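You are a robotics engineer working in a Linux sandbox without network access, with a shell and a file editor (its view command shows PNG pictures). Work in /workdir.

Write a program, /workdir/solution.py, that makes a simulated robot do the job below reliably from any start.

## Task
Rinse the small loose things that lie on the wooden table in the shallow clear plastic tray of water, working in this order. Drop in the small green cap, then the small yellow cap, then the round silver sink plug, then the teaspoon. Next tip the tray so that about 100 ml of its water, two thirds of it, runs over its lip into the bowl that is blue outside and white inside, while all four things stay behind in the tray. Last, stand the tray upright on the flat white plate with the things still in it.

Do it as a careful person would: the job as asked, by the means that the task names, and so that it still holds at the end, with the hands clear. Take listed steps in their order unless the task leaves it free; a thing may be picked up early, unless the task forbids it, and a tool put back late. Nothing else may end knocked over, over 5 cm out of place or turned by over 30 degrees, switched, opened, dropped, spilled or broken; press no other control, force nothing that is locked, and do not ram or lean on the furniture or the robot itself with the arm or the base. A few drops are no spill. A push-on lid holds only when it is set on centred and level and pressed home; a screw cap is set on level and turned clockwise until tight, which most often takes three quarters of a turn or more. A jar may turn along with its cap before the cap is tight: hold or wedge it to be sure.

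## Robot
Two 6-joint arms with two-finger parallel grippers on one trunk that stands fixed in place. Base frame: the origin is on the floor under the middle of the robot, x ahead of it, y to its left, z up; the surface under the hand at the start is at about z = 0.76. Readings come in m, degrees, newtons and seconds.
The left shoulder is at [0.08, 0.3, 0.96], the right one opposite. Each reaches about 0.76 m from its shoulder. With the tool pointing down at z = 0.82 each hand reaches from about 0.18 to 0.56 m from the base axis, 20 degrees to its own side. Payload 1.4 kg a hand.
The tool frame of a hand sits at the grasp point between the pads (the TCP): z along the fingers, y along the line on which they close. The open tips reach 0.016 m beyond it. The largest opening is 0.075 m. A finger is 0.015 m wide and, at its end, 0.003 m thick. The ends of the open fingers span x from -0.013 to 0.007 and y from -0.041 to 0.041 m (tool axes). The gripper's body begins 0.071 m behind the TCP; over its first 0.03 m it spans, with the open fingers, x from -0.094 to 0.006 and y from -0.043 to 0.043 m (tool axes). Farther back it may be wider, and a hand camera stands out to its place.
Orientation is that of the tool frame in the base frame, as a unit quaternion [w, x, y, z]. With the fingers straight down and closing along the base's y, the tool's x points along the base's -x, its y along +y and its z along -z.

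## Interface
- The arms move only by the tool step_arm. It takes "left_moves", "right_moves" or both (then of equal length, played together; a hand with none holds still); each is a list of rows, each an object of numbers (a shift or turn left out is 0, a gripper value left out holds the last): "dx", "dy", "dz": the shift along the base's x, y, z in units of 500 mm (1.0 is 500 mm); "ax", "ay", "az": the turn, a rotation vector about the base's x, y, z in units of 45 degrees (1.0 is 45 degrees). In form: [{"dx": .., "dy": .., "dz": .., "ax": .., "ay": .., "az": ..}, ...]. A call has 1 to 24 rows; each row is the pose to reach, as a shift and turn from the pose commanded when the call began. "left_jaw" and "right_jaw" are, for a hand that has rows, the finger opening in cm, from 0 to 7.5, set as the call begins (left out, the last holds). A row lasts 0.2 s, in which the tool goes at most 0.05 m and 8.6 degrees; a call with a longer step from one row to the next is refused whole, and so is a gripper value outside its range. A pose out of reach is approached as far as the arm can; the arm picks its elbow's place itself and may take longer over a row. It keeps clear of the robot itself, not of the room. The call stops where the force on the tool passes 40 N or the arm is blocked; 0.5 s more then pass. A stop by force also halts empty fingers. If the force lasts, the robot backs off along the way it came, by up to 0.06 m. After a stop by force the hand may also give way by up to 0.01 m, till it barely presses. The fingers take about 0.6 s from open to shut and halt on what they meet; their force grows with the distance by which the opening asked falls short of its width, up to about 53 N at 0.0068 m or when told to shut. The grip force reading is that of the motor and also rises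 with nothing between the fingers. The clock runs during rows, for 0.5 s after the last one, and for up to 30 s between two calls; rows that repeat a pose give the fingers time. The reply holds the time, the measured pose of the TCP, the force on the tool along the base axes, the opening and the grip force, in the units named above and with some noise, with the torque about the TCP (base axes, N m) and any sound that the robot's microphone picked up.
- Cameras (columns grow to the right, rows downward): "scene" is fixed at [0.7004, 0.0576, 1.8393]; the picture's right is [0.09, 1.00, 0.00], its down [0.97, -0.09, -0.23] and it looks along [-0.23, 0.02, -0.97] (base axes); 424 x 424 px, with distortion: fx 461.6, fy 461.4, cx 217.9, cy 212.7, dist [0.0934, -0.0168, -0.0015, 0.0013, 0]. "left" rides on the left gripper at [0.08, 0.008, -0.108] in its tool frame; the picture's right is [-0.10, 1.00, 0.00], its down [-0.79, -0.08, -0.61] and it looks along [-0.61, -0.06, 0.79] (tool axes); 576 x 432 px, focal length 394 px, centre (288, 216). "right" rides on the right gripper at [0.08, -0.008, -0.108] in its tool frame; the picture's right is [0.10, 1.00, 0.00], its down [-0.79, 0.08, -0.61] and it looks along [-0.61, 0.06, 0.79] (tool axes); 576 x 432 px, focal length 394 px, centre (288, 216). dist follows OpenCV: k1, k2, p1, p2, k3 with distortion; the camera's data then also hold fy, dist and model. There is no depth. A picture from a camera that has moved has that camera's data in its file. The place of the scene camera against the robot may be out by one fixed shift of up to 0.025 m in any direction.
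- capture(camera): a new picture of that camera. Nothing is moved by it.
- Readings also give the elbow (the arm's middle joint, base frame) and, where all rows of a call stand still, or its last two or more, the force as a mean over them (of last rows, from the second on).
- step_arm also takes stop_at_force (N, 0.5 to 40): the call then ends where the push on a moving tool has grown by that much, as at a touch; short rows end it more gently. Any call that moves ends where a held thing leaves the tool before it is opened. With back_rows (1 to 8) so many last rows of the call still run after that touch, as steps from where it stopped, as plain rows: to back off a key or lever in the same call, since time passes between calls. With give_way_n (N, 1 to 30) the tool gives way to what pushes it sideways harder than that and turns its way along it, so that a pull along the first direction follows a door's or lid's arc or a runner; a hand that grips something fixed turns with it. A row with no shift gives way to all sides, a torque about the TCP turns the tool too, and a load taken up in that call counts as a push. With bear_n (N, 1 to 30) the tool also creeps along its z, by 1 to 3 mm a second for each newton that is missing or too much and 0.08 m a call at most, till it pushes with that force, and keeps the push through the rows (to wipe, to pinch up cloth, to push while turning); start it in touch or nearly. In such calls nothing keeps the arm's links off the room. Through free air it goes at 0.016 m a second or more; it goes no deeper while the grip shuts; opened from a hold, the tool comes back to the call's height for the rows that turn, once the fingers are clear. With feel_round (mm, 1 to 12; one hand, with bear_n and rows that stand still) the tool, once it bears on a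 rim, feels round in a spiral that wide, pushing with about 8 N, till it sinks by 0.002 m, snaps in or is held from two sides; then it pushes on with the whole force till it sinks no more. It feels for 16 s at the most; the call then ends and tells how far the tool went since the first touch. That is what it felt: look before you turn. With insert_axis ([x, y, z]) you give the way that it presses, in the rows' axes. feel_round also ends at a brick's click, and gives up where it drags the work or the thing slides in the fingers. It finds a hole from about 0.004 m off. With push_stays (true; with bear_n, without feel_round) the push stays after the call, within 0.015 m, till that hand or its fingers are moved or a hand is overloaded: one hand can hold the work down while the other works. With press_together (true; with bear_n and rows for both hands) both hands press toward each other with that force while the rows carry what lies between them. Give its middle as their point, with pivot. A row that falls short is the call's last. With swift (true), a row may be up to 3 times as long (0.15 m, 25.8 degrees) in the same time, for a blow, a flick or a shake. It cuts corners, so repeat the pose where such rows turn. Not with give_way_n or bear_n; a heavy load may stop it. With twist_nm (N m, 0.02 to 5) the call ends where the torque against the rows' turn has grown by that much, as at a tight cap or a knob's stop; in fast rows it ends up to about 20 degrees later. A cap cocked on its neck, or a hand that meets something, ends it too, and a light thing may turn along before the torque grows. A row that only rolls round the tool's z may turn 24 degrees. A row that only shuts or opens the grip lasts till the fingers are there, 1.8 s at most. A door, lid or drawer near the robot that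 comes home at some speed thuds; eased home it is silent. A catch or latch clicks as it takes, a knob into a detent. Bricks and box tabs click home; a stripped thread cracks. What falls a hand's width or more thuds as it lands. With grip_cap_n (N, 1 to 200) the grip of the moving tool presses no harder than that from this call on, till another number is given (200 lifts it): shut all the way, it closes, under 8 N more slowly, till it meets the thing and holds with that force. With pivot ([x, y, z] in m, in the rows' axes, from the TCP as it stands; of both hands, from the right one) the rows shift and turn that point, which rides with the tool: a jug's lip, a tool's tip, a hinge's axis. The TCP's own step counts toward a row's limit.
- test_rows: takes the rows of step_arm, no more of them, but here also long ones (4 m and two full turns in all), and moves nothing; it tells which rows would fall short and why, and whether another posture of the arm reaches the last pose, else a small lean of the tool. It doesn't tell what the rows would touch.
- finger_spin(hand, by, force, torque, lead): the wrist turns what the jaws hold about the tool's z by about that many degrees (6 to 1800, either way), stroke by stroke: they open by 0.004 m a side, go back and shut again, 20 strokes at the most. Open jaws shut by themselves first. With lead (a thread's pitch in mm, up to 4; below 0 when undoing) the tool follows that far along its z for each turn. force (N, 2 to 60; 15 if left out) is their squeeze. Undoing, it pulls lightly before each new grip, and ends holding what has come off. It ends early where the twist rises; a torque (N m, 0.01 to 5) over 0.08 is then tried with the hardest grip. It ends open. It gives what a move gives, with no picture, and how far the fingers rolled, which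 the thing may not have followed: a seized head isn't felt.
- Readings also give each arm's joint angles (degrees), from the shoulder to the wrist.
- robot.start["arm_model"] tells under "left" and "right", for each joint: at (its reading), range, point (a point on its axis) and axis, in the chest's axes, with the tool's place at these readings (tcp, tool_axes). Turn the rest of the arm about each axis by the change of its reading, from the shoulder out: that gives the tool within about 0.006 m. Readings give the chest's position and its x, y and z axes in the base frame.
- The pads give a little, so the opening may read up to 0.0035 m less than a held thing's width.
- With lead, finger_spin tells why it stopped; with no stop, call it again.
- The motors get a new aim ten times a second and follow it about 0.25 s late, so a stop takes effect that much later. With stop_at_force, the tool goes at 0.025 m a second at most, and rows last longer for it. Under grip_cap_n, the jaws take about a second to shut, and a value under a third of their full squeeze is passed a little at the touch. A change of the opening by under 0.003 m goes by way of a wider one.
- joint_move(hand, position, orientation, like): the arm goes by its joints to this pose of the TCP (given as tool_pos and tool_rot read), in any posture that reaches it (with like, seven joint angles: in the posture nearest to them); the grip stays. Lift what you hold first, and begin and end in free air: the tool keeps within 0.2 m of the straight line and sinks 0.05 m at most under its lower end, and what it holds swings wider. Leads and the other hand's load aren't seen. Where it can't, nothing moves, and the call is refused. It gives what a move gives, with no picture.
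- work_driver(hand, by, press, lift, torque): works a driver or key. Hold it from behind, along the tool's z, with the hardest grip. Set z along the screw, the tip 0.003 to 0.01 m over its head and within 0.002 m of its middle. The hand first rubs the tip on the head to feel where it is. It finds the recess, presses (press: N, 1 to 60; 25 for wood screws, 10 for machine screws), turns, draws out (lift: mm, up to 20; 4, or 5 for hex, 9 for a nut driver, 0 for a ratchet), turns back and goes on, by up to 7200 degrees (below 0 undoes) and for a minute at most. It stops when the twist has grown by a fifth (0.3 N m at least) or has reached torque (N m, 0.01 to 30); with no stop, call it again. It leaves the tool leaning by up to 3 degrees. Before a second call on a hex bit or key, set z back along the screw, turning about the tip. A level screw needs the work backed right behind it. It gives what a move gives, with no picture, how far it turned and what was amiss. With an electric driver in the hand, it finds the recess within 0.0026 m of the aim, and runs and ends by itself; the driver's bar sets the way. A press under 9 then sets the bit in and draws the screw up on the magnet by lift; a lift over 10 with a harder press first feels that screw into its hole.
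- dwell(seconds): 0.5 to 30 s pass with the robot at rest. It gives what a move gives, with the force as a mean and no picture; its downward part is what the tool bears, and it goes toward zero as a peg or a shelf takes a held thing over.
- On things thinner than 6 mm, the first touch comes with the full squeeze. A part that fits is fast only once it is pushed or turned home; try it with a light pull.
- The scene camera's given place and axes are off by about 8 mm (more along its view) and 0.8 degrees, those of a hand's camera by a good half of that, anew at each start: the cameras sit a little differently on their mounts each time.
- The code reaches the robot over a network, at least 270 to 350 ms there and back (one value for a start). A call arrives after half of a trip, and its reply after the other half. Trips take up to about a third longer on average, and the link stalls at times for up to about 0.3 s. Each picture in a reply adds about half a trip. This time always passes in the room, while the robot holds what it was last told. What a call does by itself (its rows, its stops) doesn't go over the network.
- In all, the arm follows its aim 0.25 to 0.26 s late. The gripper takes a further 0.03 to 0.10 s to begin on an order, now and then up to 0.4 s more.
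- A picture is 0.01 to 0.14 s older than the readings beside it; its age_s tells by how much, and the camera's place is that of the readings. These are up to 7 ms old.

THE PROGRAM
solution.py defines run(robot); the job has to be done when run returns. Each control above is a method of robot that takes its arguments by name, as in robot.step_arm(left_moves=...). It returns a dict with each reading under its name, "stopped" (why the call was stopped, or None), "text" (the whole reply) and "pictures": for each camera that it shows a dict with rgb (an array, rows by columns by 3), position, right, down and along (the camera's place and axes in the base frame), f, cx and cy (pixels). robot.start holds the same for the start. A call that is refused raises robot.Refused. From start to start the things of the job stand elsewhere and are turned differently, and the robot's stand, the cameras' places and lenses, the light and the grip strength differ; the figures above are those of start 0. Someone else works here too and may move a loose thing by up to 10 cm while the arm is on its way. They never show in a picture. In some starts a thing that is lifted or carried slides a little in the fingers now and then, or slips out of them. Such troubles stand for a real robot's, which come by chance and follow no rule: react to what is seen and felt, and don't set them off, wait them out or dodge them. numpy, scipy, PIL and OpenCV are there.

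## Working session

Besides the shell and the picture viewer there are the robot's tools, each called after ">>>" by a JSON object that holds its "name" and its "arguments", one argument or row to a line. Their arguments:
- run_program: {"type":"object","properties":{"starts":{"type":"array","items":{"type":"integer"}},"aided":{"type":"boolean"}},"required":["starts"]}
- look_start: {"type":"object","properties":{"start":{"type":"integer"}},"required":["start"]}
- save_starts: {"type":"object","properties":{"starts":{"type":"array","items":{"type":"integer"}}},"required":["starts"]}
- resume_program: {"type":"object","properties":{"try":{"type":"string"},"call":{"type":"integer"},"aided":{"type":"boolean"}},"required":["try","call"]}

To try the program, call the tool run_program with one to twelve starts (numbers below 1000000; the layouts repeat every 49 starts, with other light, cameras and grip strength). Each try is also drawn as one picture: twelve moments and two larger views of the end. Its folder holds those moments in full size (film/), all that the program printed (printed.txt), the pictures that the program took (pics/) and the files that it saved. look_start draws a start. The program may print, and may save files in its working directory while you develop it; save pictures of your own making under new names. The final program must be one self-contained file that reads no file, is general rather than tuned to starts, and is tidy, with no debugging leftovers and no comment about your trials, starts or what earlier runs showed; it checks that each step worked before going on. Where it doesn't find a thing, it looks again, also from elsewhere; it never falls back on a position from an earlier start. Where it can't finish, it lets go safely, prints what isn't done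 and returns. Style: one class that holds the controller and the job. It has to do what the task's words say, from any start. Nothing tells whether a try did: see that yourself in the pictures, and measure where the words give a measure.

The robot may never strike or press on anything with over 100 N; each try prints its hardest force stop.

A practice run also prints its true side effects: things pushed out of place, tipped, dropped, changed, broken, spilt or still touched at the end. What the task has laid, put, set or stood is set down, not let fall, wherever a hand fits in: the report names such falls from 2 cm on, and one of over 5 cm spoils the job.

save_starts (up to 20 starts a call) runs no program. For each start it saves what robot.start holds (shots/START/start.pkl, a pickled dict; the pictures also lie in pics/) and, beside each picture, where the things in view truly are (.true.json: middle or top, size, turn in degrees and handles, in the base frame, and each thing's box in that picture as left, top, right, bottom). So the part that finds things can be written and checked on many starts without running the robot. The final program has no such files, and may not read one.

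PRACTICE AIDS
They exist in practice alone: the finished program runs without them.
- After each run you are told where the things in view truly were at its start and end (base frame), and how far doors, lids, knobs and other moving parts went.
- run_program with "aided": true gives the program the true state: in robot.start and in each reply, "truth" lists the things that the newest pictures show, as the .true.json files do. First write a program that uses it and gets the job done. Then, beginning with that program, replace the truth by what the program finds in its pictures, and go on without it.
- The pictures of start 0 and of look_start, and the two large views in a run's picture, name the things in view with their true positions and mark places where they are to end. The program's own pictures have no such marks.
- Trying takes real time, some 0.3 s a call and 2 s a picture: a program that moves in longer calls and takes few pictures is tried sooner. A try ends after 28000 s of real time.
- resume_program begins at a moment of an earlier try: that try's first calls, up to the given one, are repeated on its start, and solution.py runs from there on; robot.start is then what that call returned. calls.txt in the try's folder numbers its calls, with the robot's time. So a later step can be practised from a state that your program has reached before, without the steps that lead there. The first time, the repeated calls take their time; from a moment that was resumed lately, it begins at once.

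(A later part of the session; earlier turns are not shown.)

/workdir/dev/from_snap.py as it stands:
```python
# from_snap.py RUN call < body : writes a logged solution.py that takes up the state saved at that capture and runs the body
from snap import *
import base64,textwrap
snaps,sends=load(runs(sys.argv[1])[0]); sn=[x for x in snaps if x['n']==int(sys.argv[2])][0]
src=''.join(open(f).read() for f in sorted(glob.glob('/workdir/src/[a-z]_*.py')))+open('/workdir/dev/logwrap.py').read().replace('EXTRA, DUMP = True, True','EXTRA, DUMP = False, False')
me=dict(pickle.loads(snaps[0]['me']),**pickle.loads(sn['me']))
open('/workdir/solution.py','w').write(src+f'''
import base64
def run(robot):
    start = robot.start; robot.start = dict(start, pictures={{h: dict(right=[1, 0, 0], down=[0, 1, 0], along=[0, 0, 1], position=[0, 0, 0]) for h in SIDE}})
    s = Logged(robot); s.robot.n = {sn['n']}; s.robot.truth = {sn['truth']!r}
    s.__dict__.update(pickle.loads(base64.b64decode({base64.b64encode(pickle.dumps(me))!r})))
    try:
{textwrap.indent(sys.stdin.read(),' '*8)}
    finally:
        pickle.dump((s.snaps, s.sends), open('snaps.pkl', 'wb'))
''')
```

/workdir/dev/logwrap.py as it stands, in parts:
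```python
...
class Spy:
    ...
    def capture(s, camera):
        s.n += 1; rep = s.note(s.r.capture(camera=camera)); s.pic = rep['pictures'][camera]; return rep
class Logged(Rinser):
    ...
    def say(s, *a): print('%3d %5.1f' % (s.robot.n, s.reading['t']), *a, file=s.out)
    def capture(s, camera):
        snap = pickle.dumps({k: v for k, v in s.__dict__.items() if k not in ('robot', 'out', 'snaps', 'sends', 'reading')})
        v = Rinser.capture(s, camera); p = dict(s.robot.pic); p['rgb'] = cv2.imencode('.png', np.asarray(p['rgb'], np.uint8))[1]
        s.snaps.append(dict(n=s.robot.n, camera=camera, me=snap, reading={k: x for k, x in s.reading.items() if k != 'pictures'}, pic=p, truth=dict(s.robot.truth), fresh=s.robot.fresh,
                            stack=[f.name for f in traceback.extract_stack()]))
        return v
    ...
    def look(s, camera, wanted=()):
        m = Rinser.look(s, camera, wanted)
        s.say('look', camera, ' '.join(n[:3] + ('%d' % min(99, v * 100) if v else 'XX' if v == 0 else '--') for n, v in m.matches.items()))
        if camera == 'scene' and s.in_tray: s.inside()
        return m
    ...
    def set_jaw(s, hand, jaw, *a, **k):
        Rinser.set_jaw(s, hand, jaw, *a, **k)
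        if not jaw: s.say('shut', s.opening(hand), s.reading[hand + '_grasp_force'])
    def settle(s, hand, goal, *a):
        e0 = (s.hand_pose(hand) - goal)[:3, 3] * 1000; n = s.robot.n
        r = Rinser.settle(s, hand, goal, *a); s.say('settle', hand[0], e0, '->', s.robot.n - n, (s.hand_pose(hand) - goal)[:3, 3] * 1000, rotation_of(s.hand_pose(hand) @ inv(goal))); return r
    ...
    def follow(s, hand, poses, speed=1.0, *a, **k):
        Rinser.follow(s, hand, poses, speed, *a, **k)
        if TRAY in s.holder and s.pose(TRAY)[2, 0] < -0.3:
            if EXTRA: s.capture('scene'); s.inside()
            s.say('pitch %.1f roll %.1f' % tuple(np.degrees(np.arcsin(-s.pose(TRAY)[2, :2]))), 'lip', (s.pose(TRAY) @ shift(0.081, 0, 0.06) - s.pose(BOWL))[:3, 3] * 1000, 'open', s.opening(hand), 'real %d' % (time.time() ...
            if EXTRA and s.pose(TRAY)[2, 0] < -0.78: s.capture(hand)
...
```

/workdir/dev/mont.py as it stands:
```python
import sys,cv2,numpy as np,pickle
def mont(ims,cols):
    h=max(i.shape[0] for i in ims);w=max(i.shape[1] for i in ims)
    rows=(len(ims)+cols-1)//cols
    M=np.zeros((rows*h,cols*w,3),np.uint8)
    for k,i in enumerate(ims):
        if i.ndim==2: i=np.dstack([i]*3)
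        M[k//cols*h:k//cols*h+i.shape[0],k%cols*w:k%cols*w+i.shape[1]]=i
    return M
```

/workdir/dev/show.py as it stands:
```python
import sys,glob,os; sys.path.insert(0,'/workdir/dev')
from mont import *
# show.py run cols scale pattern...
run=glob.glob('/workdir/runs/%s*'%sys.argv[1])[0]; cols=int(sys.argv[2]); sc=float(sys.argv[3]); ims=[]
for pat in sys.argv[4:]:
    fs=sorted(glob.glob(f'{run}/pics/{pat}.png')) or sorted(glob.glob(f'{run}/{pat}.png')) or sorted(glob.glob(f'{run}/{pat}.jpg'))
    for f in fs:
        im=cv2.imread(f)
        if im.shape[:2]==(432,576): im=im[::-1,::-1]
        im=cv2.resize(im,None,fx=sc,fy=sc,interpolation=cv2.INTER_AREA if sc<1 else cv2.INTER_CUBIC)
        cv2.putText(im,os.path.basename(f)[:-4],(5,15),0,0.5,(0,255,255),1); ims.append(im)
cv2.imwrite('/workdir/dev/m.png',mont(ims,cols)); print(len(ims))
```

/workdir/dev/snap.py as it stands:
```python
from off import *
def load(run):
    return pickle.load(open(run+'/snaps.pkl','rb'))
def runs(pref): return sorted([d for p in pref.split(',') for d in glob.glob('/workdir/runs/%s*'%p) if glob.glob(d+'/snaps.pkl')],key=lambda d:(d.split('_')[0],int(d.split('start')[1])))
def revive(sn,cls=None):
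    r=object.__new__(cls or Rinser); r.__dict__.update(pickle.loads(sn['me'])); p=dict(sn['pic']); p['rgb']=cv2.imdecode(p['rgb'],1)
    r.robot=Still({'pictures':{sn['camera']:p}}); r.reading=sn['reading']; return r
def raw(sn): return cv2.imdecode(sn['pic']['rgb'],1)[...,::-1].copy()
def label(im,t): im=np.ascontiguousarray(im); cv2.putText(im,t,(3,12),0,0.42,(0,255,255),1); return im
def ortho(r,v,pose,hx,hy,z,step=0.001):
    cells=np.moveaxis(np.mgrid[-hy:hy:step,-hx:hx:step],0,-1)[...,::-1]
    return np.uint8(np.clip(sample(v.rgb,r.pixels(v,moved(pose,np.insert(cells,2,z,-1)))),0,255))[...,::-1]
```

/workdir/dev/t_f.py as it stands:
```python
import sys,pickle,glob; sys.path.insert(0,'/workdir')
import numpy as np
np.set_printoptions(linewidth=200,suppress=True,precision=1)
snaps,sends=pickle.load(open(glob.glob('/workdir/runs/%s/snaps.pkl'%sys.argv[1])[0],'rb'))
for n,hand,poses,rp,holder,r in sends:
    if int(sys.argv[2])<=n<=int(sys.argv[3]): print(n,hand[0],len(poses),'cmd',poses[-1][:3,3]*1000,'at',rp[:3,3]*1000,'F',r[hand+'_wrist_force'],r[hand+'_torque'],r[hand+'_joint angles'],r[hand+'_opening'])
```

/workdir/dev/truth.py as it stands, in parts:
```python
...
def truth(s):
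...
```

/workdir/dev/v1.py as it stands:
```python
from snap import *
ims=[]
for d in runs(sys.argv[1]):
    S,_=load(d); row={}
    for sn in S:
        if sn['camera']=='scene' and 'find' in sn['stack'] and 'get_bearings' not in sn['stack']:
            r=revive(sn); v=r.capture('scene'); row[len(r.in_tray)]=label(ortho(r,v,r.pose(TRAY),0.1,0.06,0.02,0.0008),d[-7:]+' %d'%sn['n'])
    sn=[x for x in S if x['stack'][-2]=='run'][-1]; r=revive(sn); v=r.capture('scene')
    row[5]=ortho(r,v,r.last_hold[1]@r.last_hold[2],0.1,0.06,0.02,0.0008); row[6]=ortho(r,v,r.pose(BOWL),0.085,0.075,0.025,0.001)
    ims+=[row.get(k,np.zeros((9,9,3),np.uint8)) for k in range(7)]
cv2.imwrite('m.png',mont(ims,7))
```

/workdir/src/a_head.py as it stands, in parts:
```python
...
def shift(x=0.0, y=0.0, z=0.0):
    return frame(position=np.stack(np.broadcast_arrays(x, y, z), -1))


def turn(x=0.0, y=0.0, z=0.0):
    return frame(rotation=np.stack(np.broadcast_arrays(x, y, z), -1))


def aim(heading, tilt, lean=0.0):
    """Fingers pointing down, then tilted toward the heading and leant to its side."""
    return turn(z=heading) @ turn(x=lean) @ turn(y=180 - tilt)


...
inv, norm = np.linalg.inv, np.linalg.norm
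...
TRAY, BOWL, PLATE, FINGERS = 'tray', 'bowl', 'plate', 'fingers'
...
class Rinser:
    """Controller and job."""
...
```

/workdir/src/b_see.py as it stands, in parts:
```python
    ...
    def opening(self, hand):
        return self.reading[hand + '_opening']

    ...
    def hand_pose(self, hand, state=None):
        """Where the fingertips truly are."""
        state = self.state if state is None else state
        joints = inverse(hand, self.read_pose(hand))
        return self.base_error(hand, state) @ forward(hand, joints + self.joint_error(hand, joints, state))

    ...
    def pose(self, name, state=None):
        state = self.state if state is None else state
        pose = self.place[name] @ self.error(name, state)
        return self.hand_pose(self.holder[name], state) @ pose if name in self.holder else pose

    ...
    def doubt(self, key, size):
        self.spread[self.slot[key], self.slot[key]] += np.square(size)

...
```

```bash
cd /workdir && cut -c1-150 runs/025*/out.txt; python3 dev/show.py 025 3 0.8 '*_left'
```

```text
109 227.2 settle l [ 1.6  3.3 54.6] -> 1 [-0.8 -0.4 -0.6] [-0.1  0.4  0.2]
111 232.1 shut 0.0096 53.7
116 242.4 look scene bow99 pla99
116 242.4    tray [0.435, 0.33, 0.881] yaw 89.0 tilt 1 | pl[18.  0. 29.] t2 te[-0. 13. 23.] t14 y182
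116 242.4 still bowl True [12.9 -8.   0. ] -> [12.6 -8.   0. ] held [ 1.3 -4.7  1.5] y-9 tilt 1
117 242.4 0.0096
119 248.2 0.0096 [ -2.  -10.    1.1] y-10
121 253.3 look scene bow99 pla99
121 253.3    tray [0.435, 0.331, 0.88] yaw 89.0 tilt 2 | pl[18.  0. 30.] t2 te[-1. 14. 24.] t16 y183
121 253.3 still bowl True [12.6 -8.   0. ] -> [12.7 -8.1  0. ] held [ 1.5 -4.9  2.5] y-9 tilt 2
122 253.3 0.0096
124 259.1 0.0096 [-1.6 -9.6  0.7] y-10
126 264.3 look scene bow98 pla99
126 264.3    tray [0.434, 0.331, 0.88] yaw 86.0 tilt 1 | pl[21. -1. 29.] t3 te[ 2. 14. 24.] t16 y179
126 264.3 still bowl True [12.7 -8.1  0. ] -> [12.7 -8.1  0. ] held [ 3.3 -4.9  3.4] y-6 tilt 1
127 264.3 0.0083
6
```

View /workdir/dev/m.png

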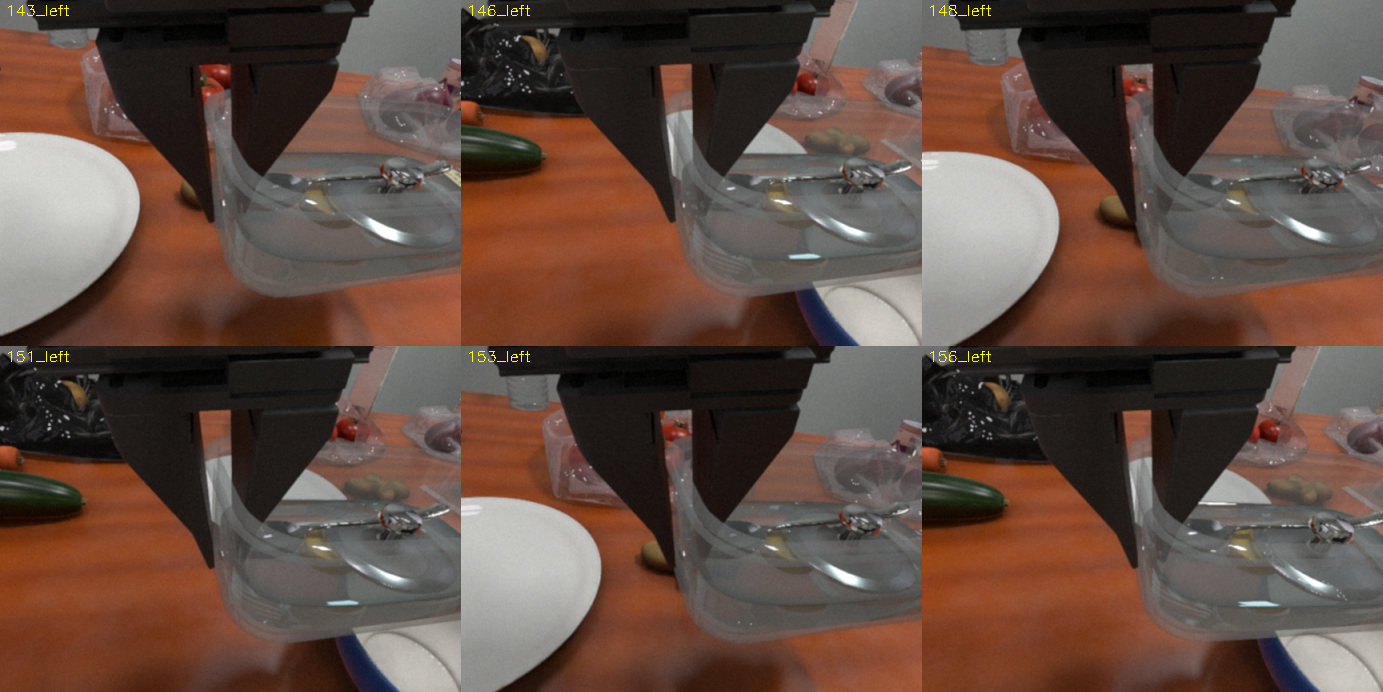

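```bash
cd /workdir/dev && cat v2.py; python3 v2.py 2 1.2 025_start19:114,119
```

```text
from snap import *
ims=[]
for a in sys.argv[3:]:
    d,ns=a.split(':'); S,_=load('/workdir/runs/'+d)
    for sn in S:
        if sn['n'] in eval(ns+','):
            r=revive(sn); v=r.capture(sn['camera']); names=[n for n in THINGS if n in r.place and n not in r.holder]
            ok=r.observe(v,names); im=draw(r,v,names+list(r.holder),ok)
            ims.append(label(im if sn['camera']=='scene' else im[::-1,::-1],d[4:]+' %d '%sn['n']+' '.join(n[:3]+('%d'%(100*x) if x is not None else '--') for n,x in ok.items())))
cv2.imwrite('m.png',cv2.resize(mont(ims,int(sys.argv[1])),None,fx=float(sys.argv[2]),fy=float(sys.argv[2]),interpolation=cv2.INTER_AREA))
```

View /workdir/dev/m.png

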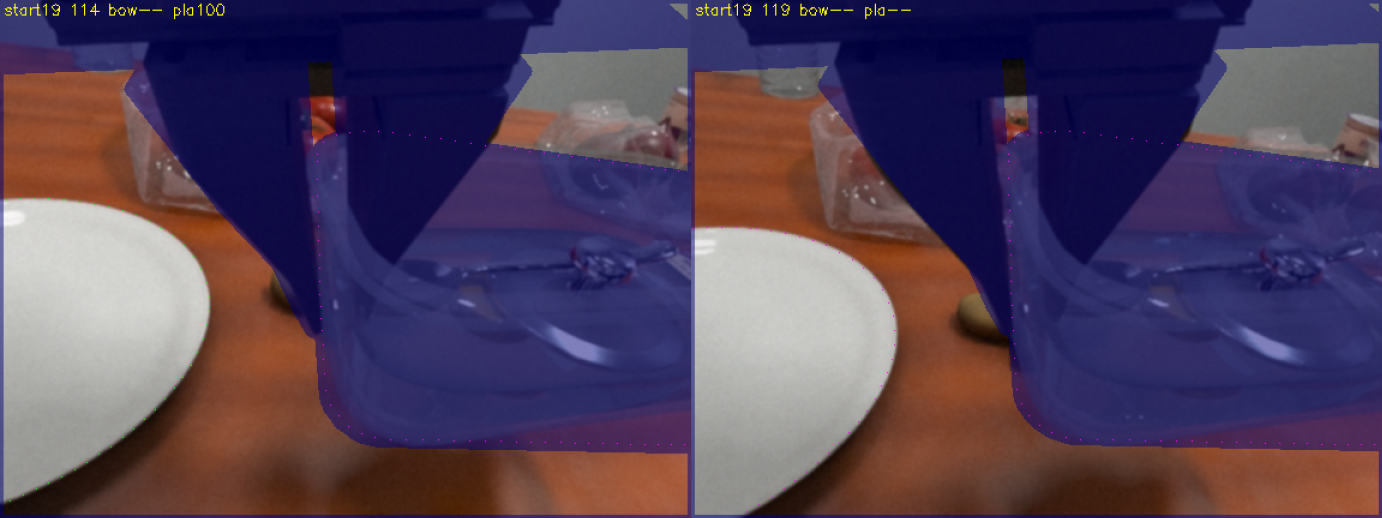

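```bash
cd /workdir/dev && python3 from_snap.py 014_start19 108 <<'E'
hand='left'
for D,tilt,o in ((0.036,15,-0.008),(0.036,15,-0.004),(0.036,15,-0.012),(0.036,28,0.0025),(0.036,28,0.007),(0.036,28,-0.002),(0.036,42,0.0145),(0.036,42,0.01),(0.031,28,0.002),(0.031,28,-0.002),(0.031,28,0.006),(0.042,28,0.003),(0.036,5,-0.017)):
    s.doubt(TRAY,[0.004,0.004,0,0,0,5]); Rinser.look(s,'scene')
    now=s.hand_pose(hand)
    P=min((s.pose(TRAY)@turn(z=y) for y in (0,180)),key=lambda P:(inv(P)@now)[0,3])
    G=shift(-0.078,0,0.06)@turn(y=-11)@turn(z=90)@shift(o,0,-D)@aim(0,tilt)
    s.follow(hand,shift(z=0.045)@P@G,0.5,exact=True)
    Rinser.settle(s,hand,P@G); t0=dict(s.robot.truth['food box']); s.set_jaw(hand,0.014); Rinser.set_jaw(s,hand,0,5,grip_cap_n=200)
    e=(inv(P)@s.hand_pose(hand)-G)[:3,3]*1000; op=s.opening(hand); s.capture('scene'); t=s.robot.truth['food box']
    s.say(D,tilt,o,'err',e,'open',op,'yaw',t['yaw']-t0['yaw'],'tilt',t['tilt'],np.subtract(t['centre'],t0['centre'])*1000)
    s.set_jaw(hand,0.016); s.set_jaw(hand,0.031); s.follow(hand,shift(z=0.045)@P@G,0.5,exact=True)
E
```

```text
(no output)
```

>>> {"name": "resume_program", "arguments": {
  "try": "014_start19",
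  "call": 108,
  "aided": true
}}

```text
start 19: the program crashed; ended at 431 s after 129 calls; force stops 0; side effects: none; picture: runs/026_start19/film.png
truly, at the start (base frame, m): lid middle [0.52, -0.06, 0.765], turned -180.0 degrees; food box top [0.544, 0.069, 0.764], turned 86.0 degrees; lid middle [0.42, -0.06, 0.766], turned -180.0 degrees; plug middle [0.377, -0.173, 0.773], turned 75.0 degrees; teaspoon middle [0.472, -0.245, 0.767], turned 80.0 degrees; food box middle [0.544, 0.069, 0.79], turned 86.0 degrees; cereal bowl middle [0.408, 0.254, 0.794], turned 93.0 degrees; side plate middle [0.63, 0.28, 0.77], turned -180.0 degrees; rice cake pack middle [0.65, -0.15, 0.784], turned -175.0 degrees; carrot middle [0.67, -0.42, 0.778], turned -80.0 degrees; ginger root middle [0.66, 0.1, 0.774], turned -110.0 degrees; film tail middle [0.64, -0.038, 0.771], turned to -0.0 degrees (shut 0.0, open -110.0); cucumber middle [0.62, 0.605, 0.783], turned -88.0 degrees; onion middle [0.811, -0.314, 0.799], turned -70.0 degrees; tomato middle [0.816, 0.194, 0.785], turned -79.0 degrees
truly, at the end (base frame, m): food box top [0.528, 0.05, 0.764], turned 82.0 degrees; plug middle [0.528, 0.017, 0.787], turned 2.0 degrees; teaspoon middle [0.542, 0.047, 0.778], turned 84.0 degrees; food box middle [0.528, 0.05, 0.79], turned 82.0 degrees; cereal bowl middle [0.411, 0.255, 0.794], turned 83.0 degrees; side plate middle [0.63, 0.28, 0.77], turned -180.0 degrees; ginger root middle [0.66, 0.1, 0.774], turned -110.0 degrees; film tail middle [0.64, -0.038, 0.771], turned to -0.0 degrees (shut 0.0, open -110.0); tomato middle [0.822, 0.116, 0.786], turned -34.0 degrees; rice cake pack middle [0.65, -0.15, 0.784], turned -175.0 degrees; tomato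 middle [0.816, 0.194, 0.785], turned -79.0 degrees; tomato middle [0.834, 0.039, 0.785], turned 17.0 degrees; pink plastic bag middle [0.865, 0.12, 0.78]; tomato middle [0.893, 0.164, 0.785], turned -74.0 degrees; tomato middle [0.902, 0.082, 0.786], turned 116.0 degrees
truly, parts that move: film tail turns from 0 (shut) to -110 (open) degrees: -0 at the start, -0 to -0 on the way, -0 at the end
Traceback (most recent call last):
  File "solution.py", line 1046, in run
    Rinser.settle(s,hand,P@G); t0=dict(s.robot.truth['food box']); s.set_jaw(hand,0.014); Rinser.set_jaw(s,hand,0,5,grip_cap_n=200)
    ~~~~~~~~~~~~~^^^^^^^^^^^^
  File "solution.py", line 664, in settle
    self.follow(hand, goal, 0.3, exact=True)
    ~~~~~~~~~~~^^^^^^^^^^^^^^^^^^^^^^^^^^^^^
  File "solution.py", line 1008, in follow
    Rinser.follow(s, hand, poses, speed, *a, **k)
    ~~~~~~~~~~~~~^^^^^^^^^^^^^^^^^^^^^^^^^^^^^^^^
  File "solution.py", line 631, in follow
    raise Hitch(trouble)
RuntimeError: stopped in row 6 (left hand): the arm was blocked (hand on something outside); the commanded pose is now the measured one
```

```bash
cd /workdir && cut -c1-150 runs/026*/out.txt
```

```text
116 236.6 0.036 15 -0.008 err [-1.3 -1.6 -2.9] open 0.0062 yaw -2.0 tilt 2 [-4.  0.  3.]
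126 252.4 0.036 15 -0.004 err [-1.5 -2.2 -3. ] open 0.0072 yaw 2.0 tilt 1 [ 3. -1.  1.]
136 267.6 0.036 15 -0.012 err [-2.  -0.1 -3.4] open 0.0083 yaw -6.0 tilt 5 [-7.  1.  5.]
146 283.7 0.036 28 0.0025 err [-1.1  0.1 -2.7] open 0.006 yaw 0.0 tilt 2 [-1.  0.  2.]
157 300.2 0.036 28 0.007 err [-1.2 -0.9 -1.9] open 0.0074 yaw 3.0 tilt 2 [ 4. -2.  2.]
167 315.7 0.036 28 -0.002 err [ 0.3  0.2 -0.8] open 0.0086 yaw -6.0 tilt 3 [-7.  0.  3.]
178 333.1 0.036 42 0.0145 err [ 9.7  7.7 10.1] open 0.0112 yaw 12.0 tilt 1 [ 13. -18.   1.]
188 353.0 0.036 42 0.01 err [ 1.7  0.8 -0. ] open 0.0081 yaw -9.0 tilt 2 [-9.  0.  2.]
198 368.8 0.031 28 0.002 err [-1.2 -0.1 -1.9] open 0.006 yaw 0.0 tilt 1 [ 0. -1.  1.]
209 385.3 0.031 28 -0.002 err [ 0.  -0.9 -1.5] open 0.0078 yaw -4.0 tilt 2 [-5. -1.  2.]
219 400.2 0.031 28 0.006 err [-1.5 -1.2 -3.8] open 0.0069 yaw 2.0 tilt 1 [ 2. -2.  2.]
229 415.3 0.042 28 0.003 err [ 0.2 -1.5 -2. ] open 0.0076 yaw -4.0 tilt 4 [-4.  0.  4.]
237 431.0 SEND stopped in row 6 (left hand): the arm was blocked (hand on something outside); the commanded pose is now the measured one ['stops so fa
```

```bash
cd /workdir && grep -v "joints allow" runs/014_start54/out.txt | sed -n '/^ 80/,/^136/p' | grep -v "change\|look scene" | cut -c1-200 | sed 's/tray \[.*| gr.*t[0-9]* te/te/' | grep -v "   tray" ; cd dev; python3 t_f.py 014_start54 84 89 | cut -c1-175;  python3 t_f.py 014_start54 99 104 | cut -c1-175; python3 t_f.py 014_start39 88 92 | cut -c1-175; python3 t_f.py 014_start18 66 69 | cut -c1-175; cd ..; for d in runs/014*; do echo $d $(grep -h "shut" $d/out.txt | awk '{print $4}' | head -9); done
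```

```text
 80 157.5 GRIP teaspoon right q [ 1. 68. 47. 44. 24. 71.] real 198
 83 165.5 look right bow-- pla-- tra-- tea97
 83 165.5 still teaspoon True [-3.4 -5.1  0. ] y1 -> [-4.4 -5.9  0. ] y1
 86 170.6 settle r [-2.7  0.9 23.5] -> 3 [ 1.2 -0.3  3. ] [-0.3 -0.2  0. ]
 87 173.7 shut 0.0051 32.3
 88 176.5 HITCH RuntimeError('stopped in row 8 (right hand): the held thing left the tool; the commanded pose is now the measured one')
 89 178.3 shut 0.0006 0.0
 93 184.3   search teaspoon 0.76 [ 632. -346.]
 93 184.3 GRIP teaspoon right q [-1. 65. 52. 42. 24. 73.] real 227
 96 193.9 look right bow-- pla-- tra-- tea73
 96 193.9 still teaspoon True [-4.  -3.8  0. ] y-2 -> [-6.  -3.7  0. ] y-2
 99 199.1 settle r [ 2.8 -0.9 37.3] -> 3 [ 0.3 -0.7  2.6] [-0.2 -0.2  0. ]
100 201.9 shut 0.0048 31.9
104 213.9 HITCH RuntimeError('stopped in row 10 (right hand): the held thing left the tool; the commanded pose is now the measured one')
105 215.8 shut 0.0 40.2
109 221.3   search teaspoon 0.70 [ 638. -148.]
109 221.3 GRIP teaspoon right q [ 14.  69.  45.  40. -18. -60.] real 270
112 231.2 look right bow-- pla94 tra-- teaXX
112 231.2 still teaspoon False [-3.6  0.1 -1. ] y2 -> [19.4 59.1 -1. ] y2
112 231.2 HITCH RuntimeError('the teaspoon is not where it was')
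115 238.6   search teaspoon 0.65 [ 616. -204.]
115 238.6 GRIP teaspoon right q [  7.  62.  59.  40. -24. -76.] real 289
118 248.6 look right bow-- pla83 tra59 tea89
118 248.6 still teaspoon True [-3.4  1.3 -1. ] y1 -> [-6.1 -5.3 -1. ] y3
121 254.1 settle r [ 3.7  8.2 42.1] -> 3 [-0.2  3.4  2.1] [ 0.9 -0.   0.4]
122 257.1 shut 0.0016 31.6
127 265.3    te[ -3. -23.  89.] t106 y185
127 265.3 still tray True [-1.  -3.   0.5] y-1 -> [-1.5 -3.2  0.5] y-1 held [-7.  -2.8  3.4] y-6 tilt 106
129 268.8 settle r [ 0.6  0.  12.5] -> 2 [0.5 1.7 4.7] [ 0.3 -0.5 -0. ]
130 270.4 settle r [ 0.5  1.7 26.7] -> 1 [1.4 4.7 8.5] [ 0.8 -0.2  0.5]
135 280.4    te[ -1. -23.  36.] t161 y171
135 280.4   search teaspoon 0.26 [ 712. -282.]
84 r 4 cmd [ 649.9 -323.3  773.4] at [ 651.6 -322.6  779.5] F [1.2, -0.6, 1.7] [0.07, 0.05, 0.01] [1.0, 66.5, 0.0, 47.3, 44.4, 113.9, 71.0] 0.0301
85 r 3 cmd [ 645.9 -323.5  762. ] at [ 649.1 -323.4  771.1] F [-4.0, -1.1, 2.1] [0.06, 0.04, -0.04] [1.0, 67.3, 0.0, 47.5, 44.2, 114.1, 71.0] 0.0301
86 r 2 cmd [ 644.5 -322.9  758.8] at [ 648.9 -323.1  771. ] F [0.6, 0.1, 2.6] [0.06, 0.1, 0.01] [1.0, 67.3, 0.0, 47.5, 44.1, 114.1, 70.7] 0.0301
87 r 5 cmd [ 644.5 -322.9  758.8] at [ 648.2 -323.1  768.7] F [3.7, -0.2, 0.9] [0.02, 0.13, -0.02] [1.0, 67.5, 0.0, 47.4, 44.2, 114.1, 70.6] 0.0051
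88 r 8 cmd [ 646.9 -323.1  848.4] at [ 651.2 -324.2  857.6] F [2.3, 0.3, 0.2] [0.01, -0.01, 0.0] [0.9, 66.6, 0.0, 29.0, 62.9, 114.1, 70.6] 0.0006
89 r 5 cmd [ 651.2 -324.2  857.6] at [ 651.2 -324.2  857.4] F [-0.3, 0.3, 0.3] [0.03, 0.0, -0.01] [0.9, 66.7, 0.0, 29.0, 62.9, 114.1, 70.6] 0.0006
99 r 2 cmd [ 632.9 -339.   754.2] at [ 636.2 -340.5  770.2] F [-8.5, 0.3, 3.6] [0.01, -0.02, 0.01] [-0.6, 63.9, 0.0, 54.1, 41.7, 114.6, 72.6] 0.0301
100 r 5 cmd [ 632.9 -339.   754.2] at [ 638.5 -340.   768.4] F [-1.9, -0.7, 3.1] [-0.02, 0.11, 0.03] [-0.6, 64.5, 0.0, 53.4, 41.7, 114.5, 72.8] 0.0048
101 r 8 cmd [ 635.7 -339.3  843. ] at [ 632.5 -340.2  832.2] F [-0.9, -0.4, -0.7] [-0.04, -0.05, 0.02] [-0.6, 63.1, 0.0, 40.8, 58.2, 114.5, 72.8] 0.0048
102 r 3 cmd [ 635.3 -339.3  868.3] at [ 633.1 -339.9  864.1] F [-5.8, -0.6, -2.4] [-0.01, -0.06, -0.02] [-0.6, 62.9, 0.0, 34.1, 64.4, 114.5, 72.8] 0.0048
103 r 22 cmd [ 611.4 -184.   865.4] at [ 609.8 -186.8  855.7] F [5.4, 0.2, -0.7] [-0.01, 0.03, -0.01] [11.3, 47.7, 0.0, 66.3, 33.3, 88.9, 0.4] 0.0048
104 r 22 cmd [526.  -22.3 866.6] at [ 593.7 -134.   856.9] F [-1.8, -0.5, -0.3] [0.0, -0.01, 0.01] [15.2, 46.7, 0.0, 68.2, 32.6, 78.3, -20.6] 0.0
88 r 5 cmd [ 525.4 -248.5  805.3] at [ 528.6 -247.7  813. ] F [-0.3, -0.6, 2.3] [0.0, 0.01, 0.02] [8.6, 33.6, 0.0, 100.1, 17.7, 103.1, 30.2] 0.03
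90 r 6 cmd [ 521.  -246.4  764.6] at [ 524.6 -247.3  771.5] F [0.9, -0.8, 3.1] [0.04, 0.13, 0.01] [8.8, 38.4, 0.0, 102.8, 11.0, 103.5, 30.5] 0.03
91 r 5 cmd [ 521.  -246.4  764.6] at [ 525.5 -247.2  771.5] F [-1.3, -0.6, 2.8] [0.0, 0.11, 0.02] [8.9, 38.4, 0.0, 102.9, 10.6, 103.9, 30.5] 0.005
92 r 8 cmd [ 522.2 -246.8  853.8] at [ 517.8 -247.8  842.8] F [0.2, -0.8, -0.1] [0.0, 0.02, -0.03] [9.0, 30.4, 0.0, 96.8, 26.8, 104.0, 30.9] 0.0
66 r 6 cmd [ 516.8 -276.1  771.7] at [ 519.2 -279.1  777.8] F [0.3, 1.1, 2.3] [-0.01, 0.05, 0.0] [-1.2, 39.6, 0.0, 97.2, 21.5, 71.3, -38.2] 0.0449
67 r 2 cmd [ 516.9 -275.   770. ] at [ 518.3 -276.8  775.3] F [-0.4, 0.0, 1.2] [0.0, 0.0, 0.05] [-0.8, 40.0, 0.0, 97.3, 21.4, 71.5, -38.1] 0.0449
68 r 5 cmd [ 516.9 -275.   770. ] at [ 518.2 -276.8  774.4] F [-3.6, -0.1, 0.9] [-0.05, -0.1, -0.02] [-0.8, 40.0, 0.0, 97.4, 21.1, 71.6, -38.1] 0.0194
69 r 7 cmd [ 518.3 -275.2  856.2] at [ 514.5 -276.7  848.6] F [1.1, 0.3, -0.4] [-0.02, 0.02, 0.0] [-0.8, 33.4, 0.0, 89.4, 37.6, 71.6, -38.1] 0.0
runs/014_start10 0.0263 0.031 0.0198 0.0022 0.0068
runs/014_start18 0.0262 0.0309 0.0194 0.0 0.0197 0.0051 0.0068
runs/014_start19 0.0263 0.0308 0.0199 0.005 0.0069
runs/014_start2 0.0266 0.0308 0.0196 0.0048 0.0067
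runs/014_start26 0.0263 0.0263 0.0263 0.0263 0.0263 0.0263 0.0263 0.0263 0.0263
runs/014_start31 0.0264 0.031 0.0197 0.0052 0.007
runs/014_start38 0.0265 0.0309 0.0199 0.0052 0.0067
runs/014_start39 0.0264 0.0308 0.0196 0.005 0.0 0.0052 0.0066
runs/014_start50 0.0262 0.0309 0.0197 0.0051 0.0068
runs/014_start53 0.0265 0.0308 0.0197 0.0049 0.0067
runs/014_start54 0.0262 0.0307 0.0198 0.0051 0.0006 0.0048 0.0 0.0016 0.007
runs/014_start56 0.0264 0.031 0.0197 0.0022 0.007
```

```bash
cd /workdir/dev && python3 v1.py 014
```

```text
Traceback (most recent call last):
  File "/workdir/dev/v1.py", line 7, in <module>
    r=revive(sn); v=r.capture('scene'); row[len(r.in_tray)]=label(ortho(r,v,r.pose(TRAY),0.1,0.06,0.02,0.0008),d[-7:]+' %d'%sn['n'])
                                                                            ~~~~~~^^^^^^
  File "<string>", line 228, in pose
KeyError: 'tray'
```

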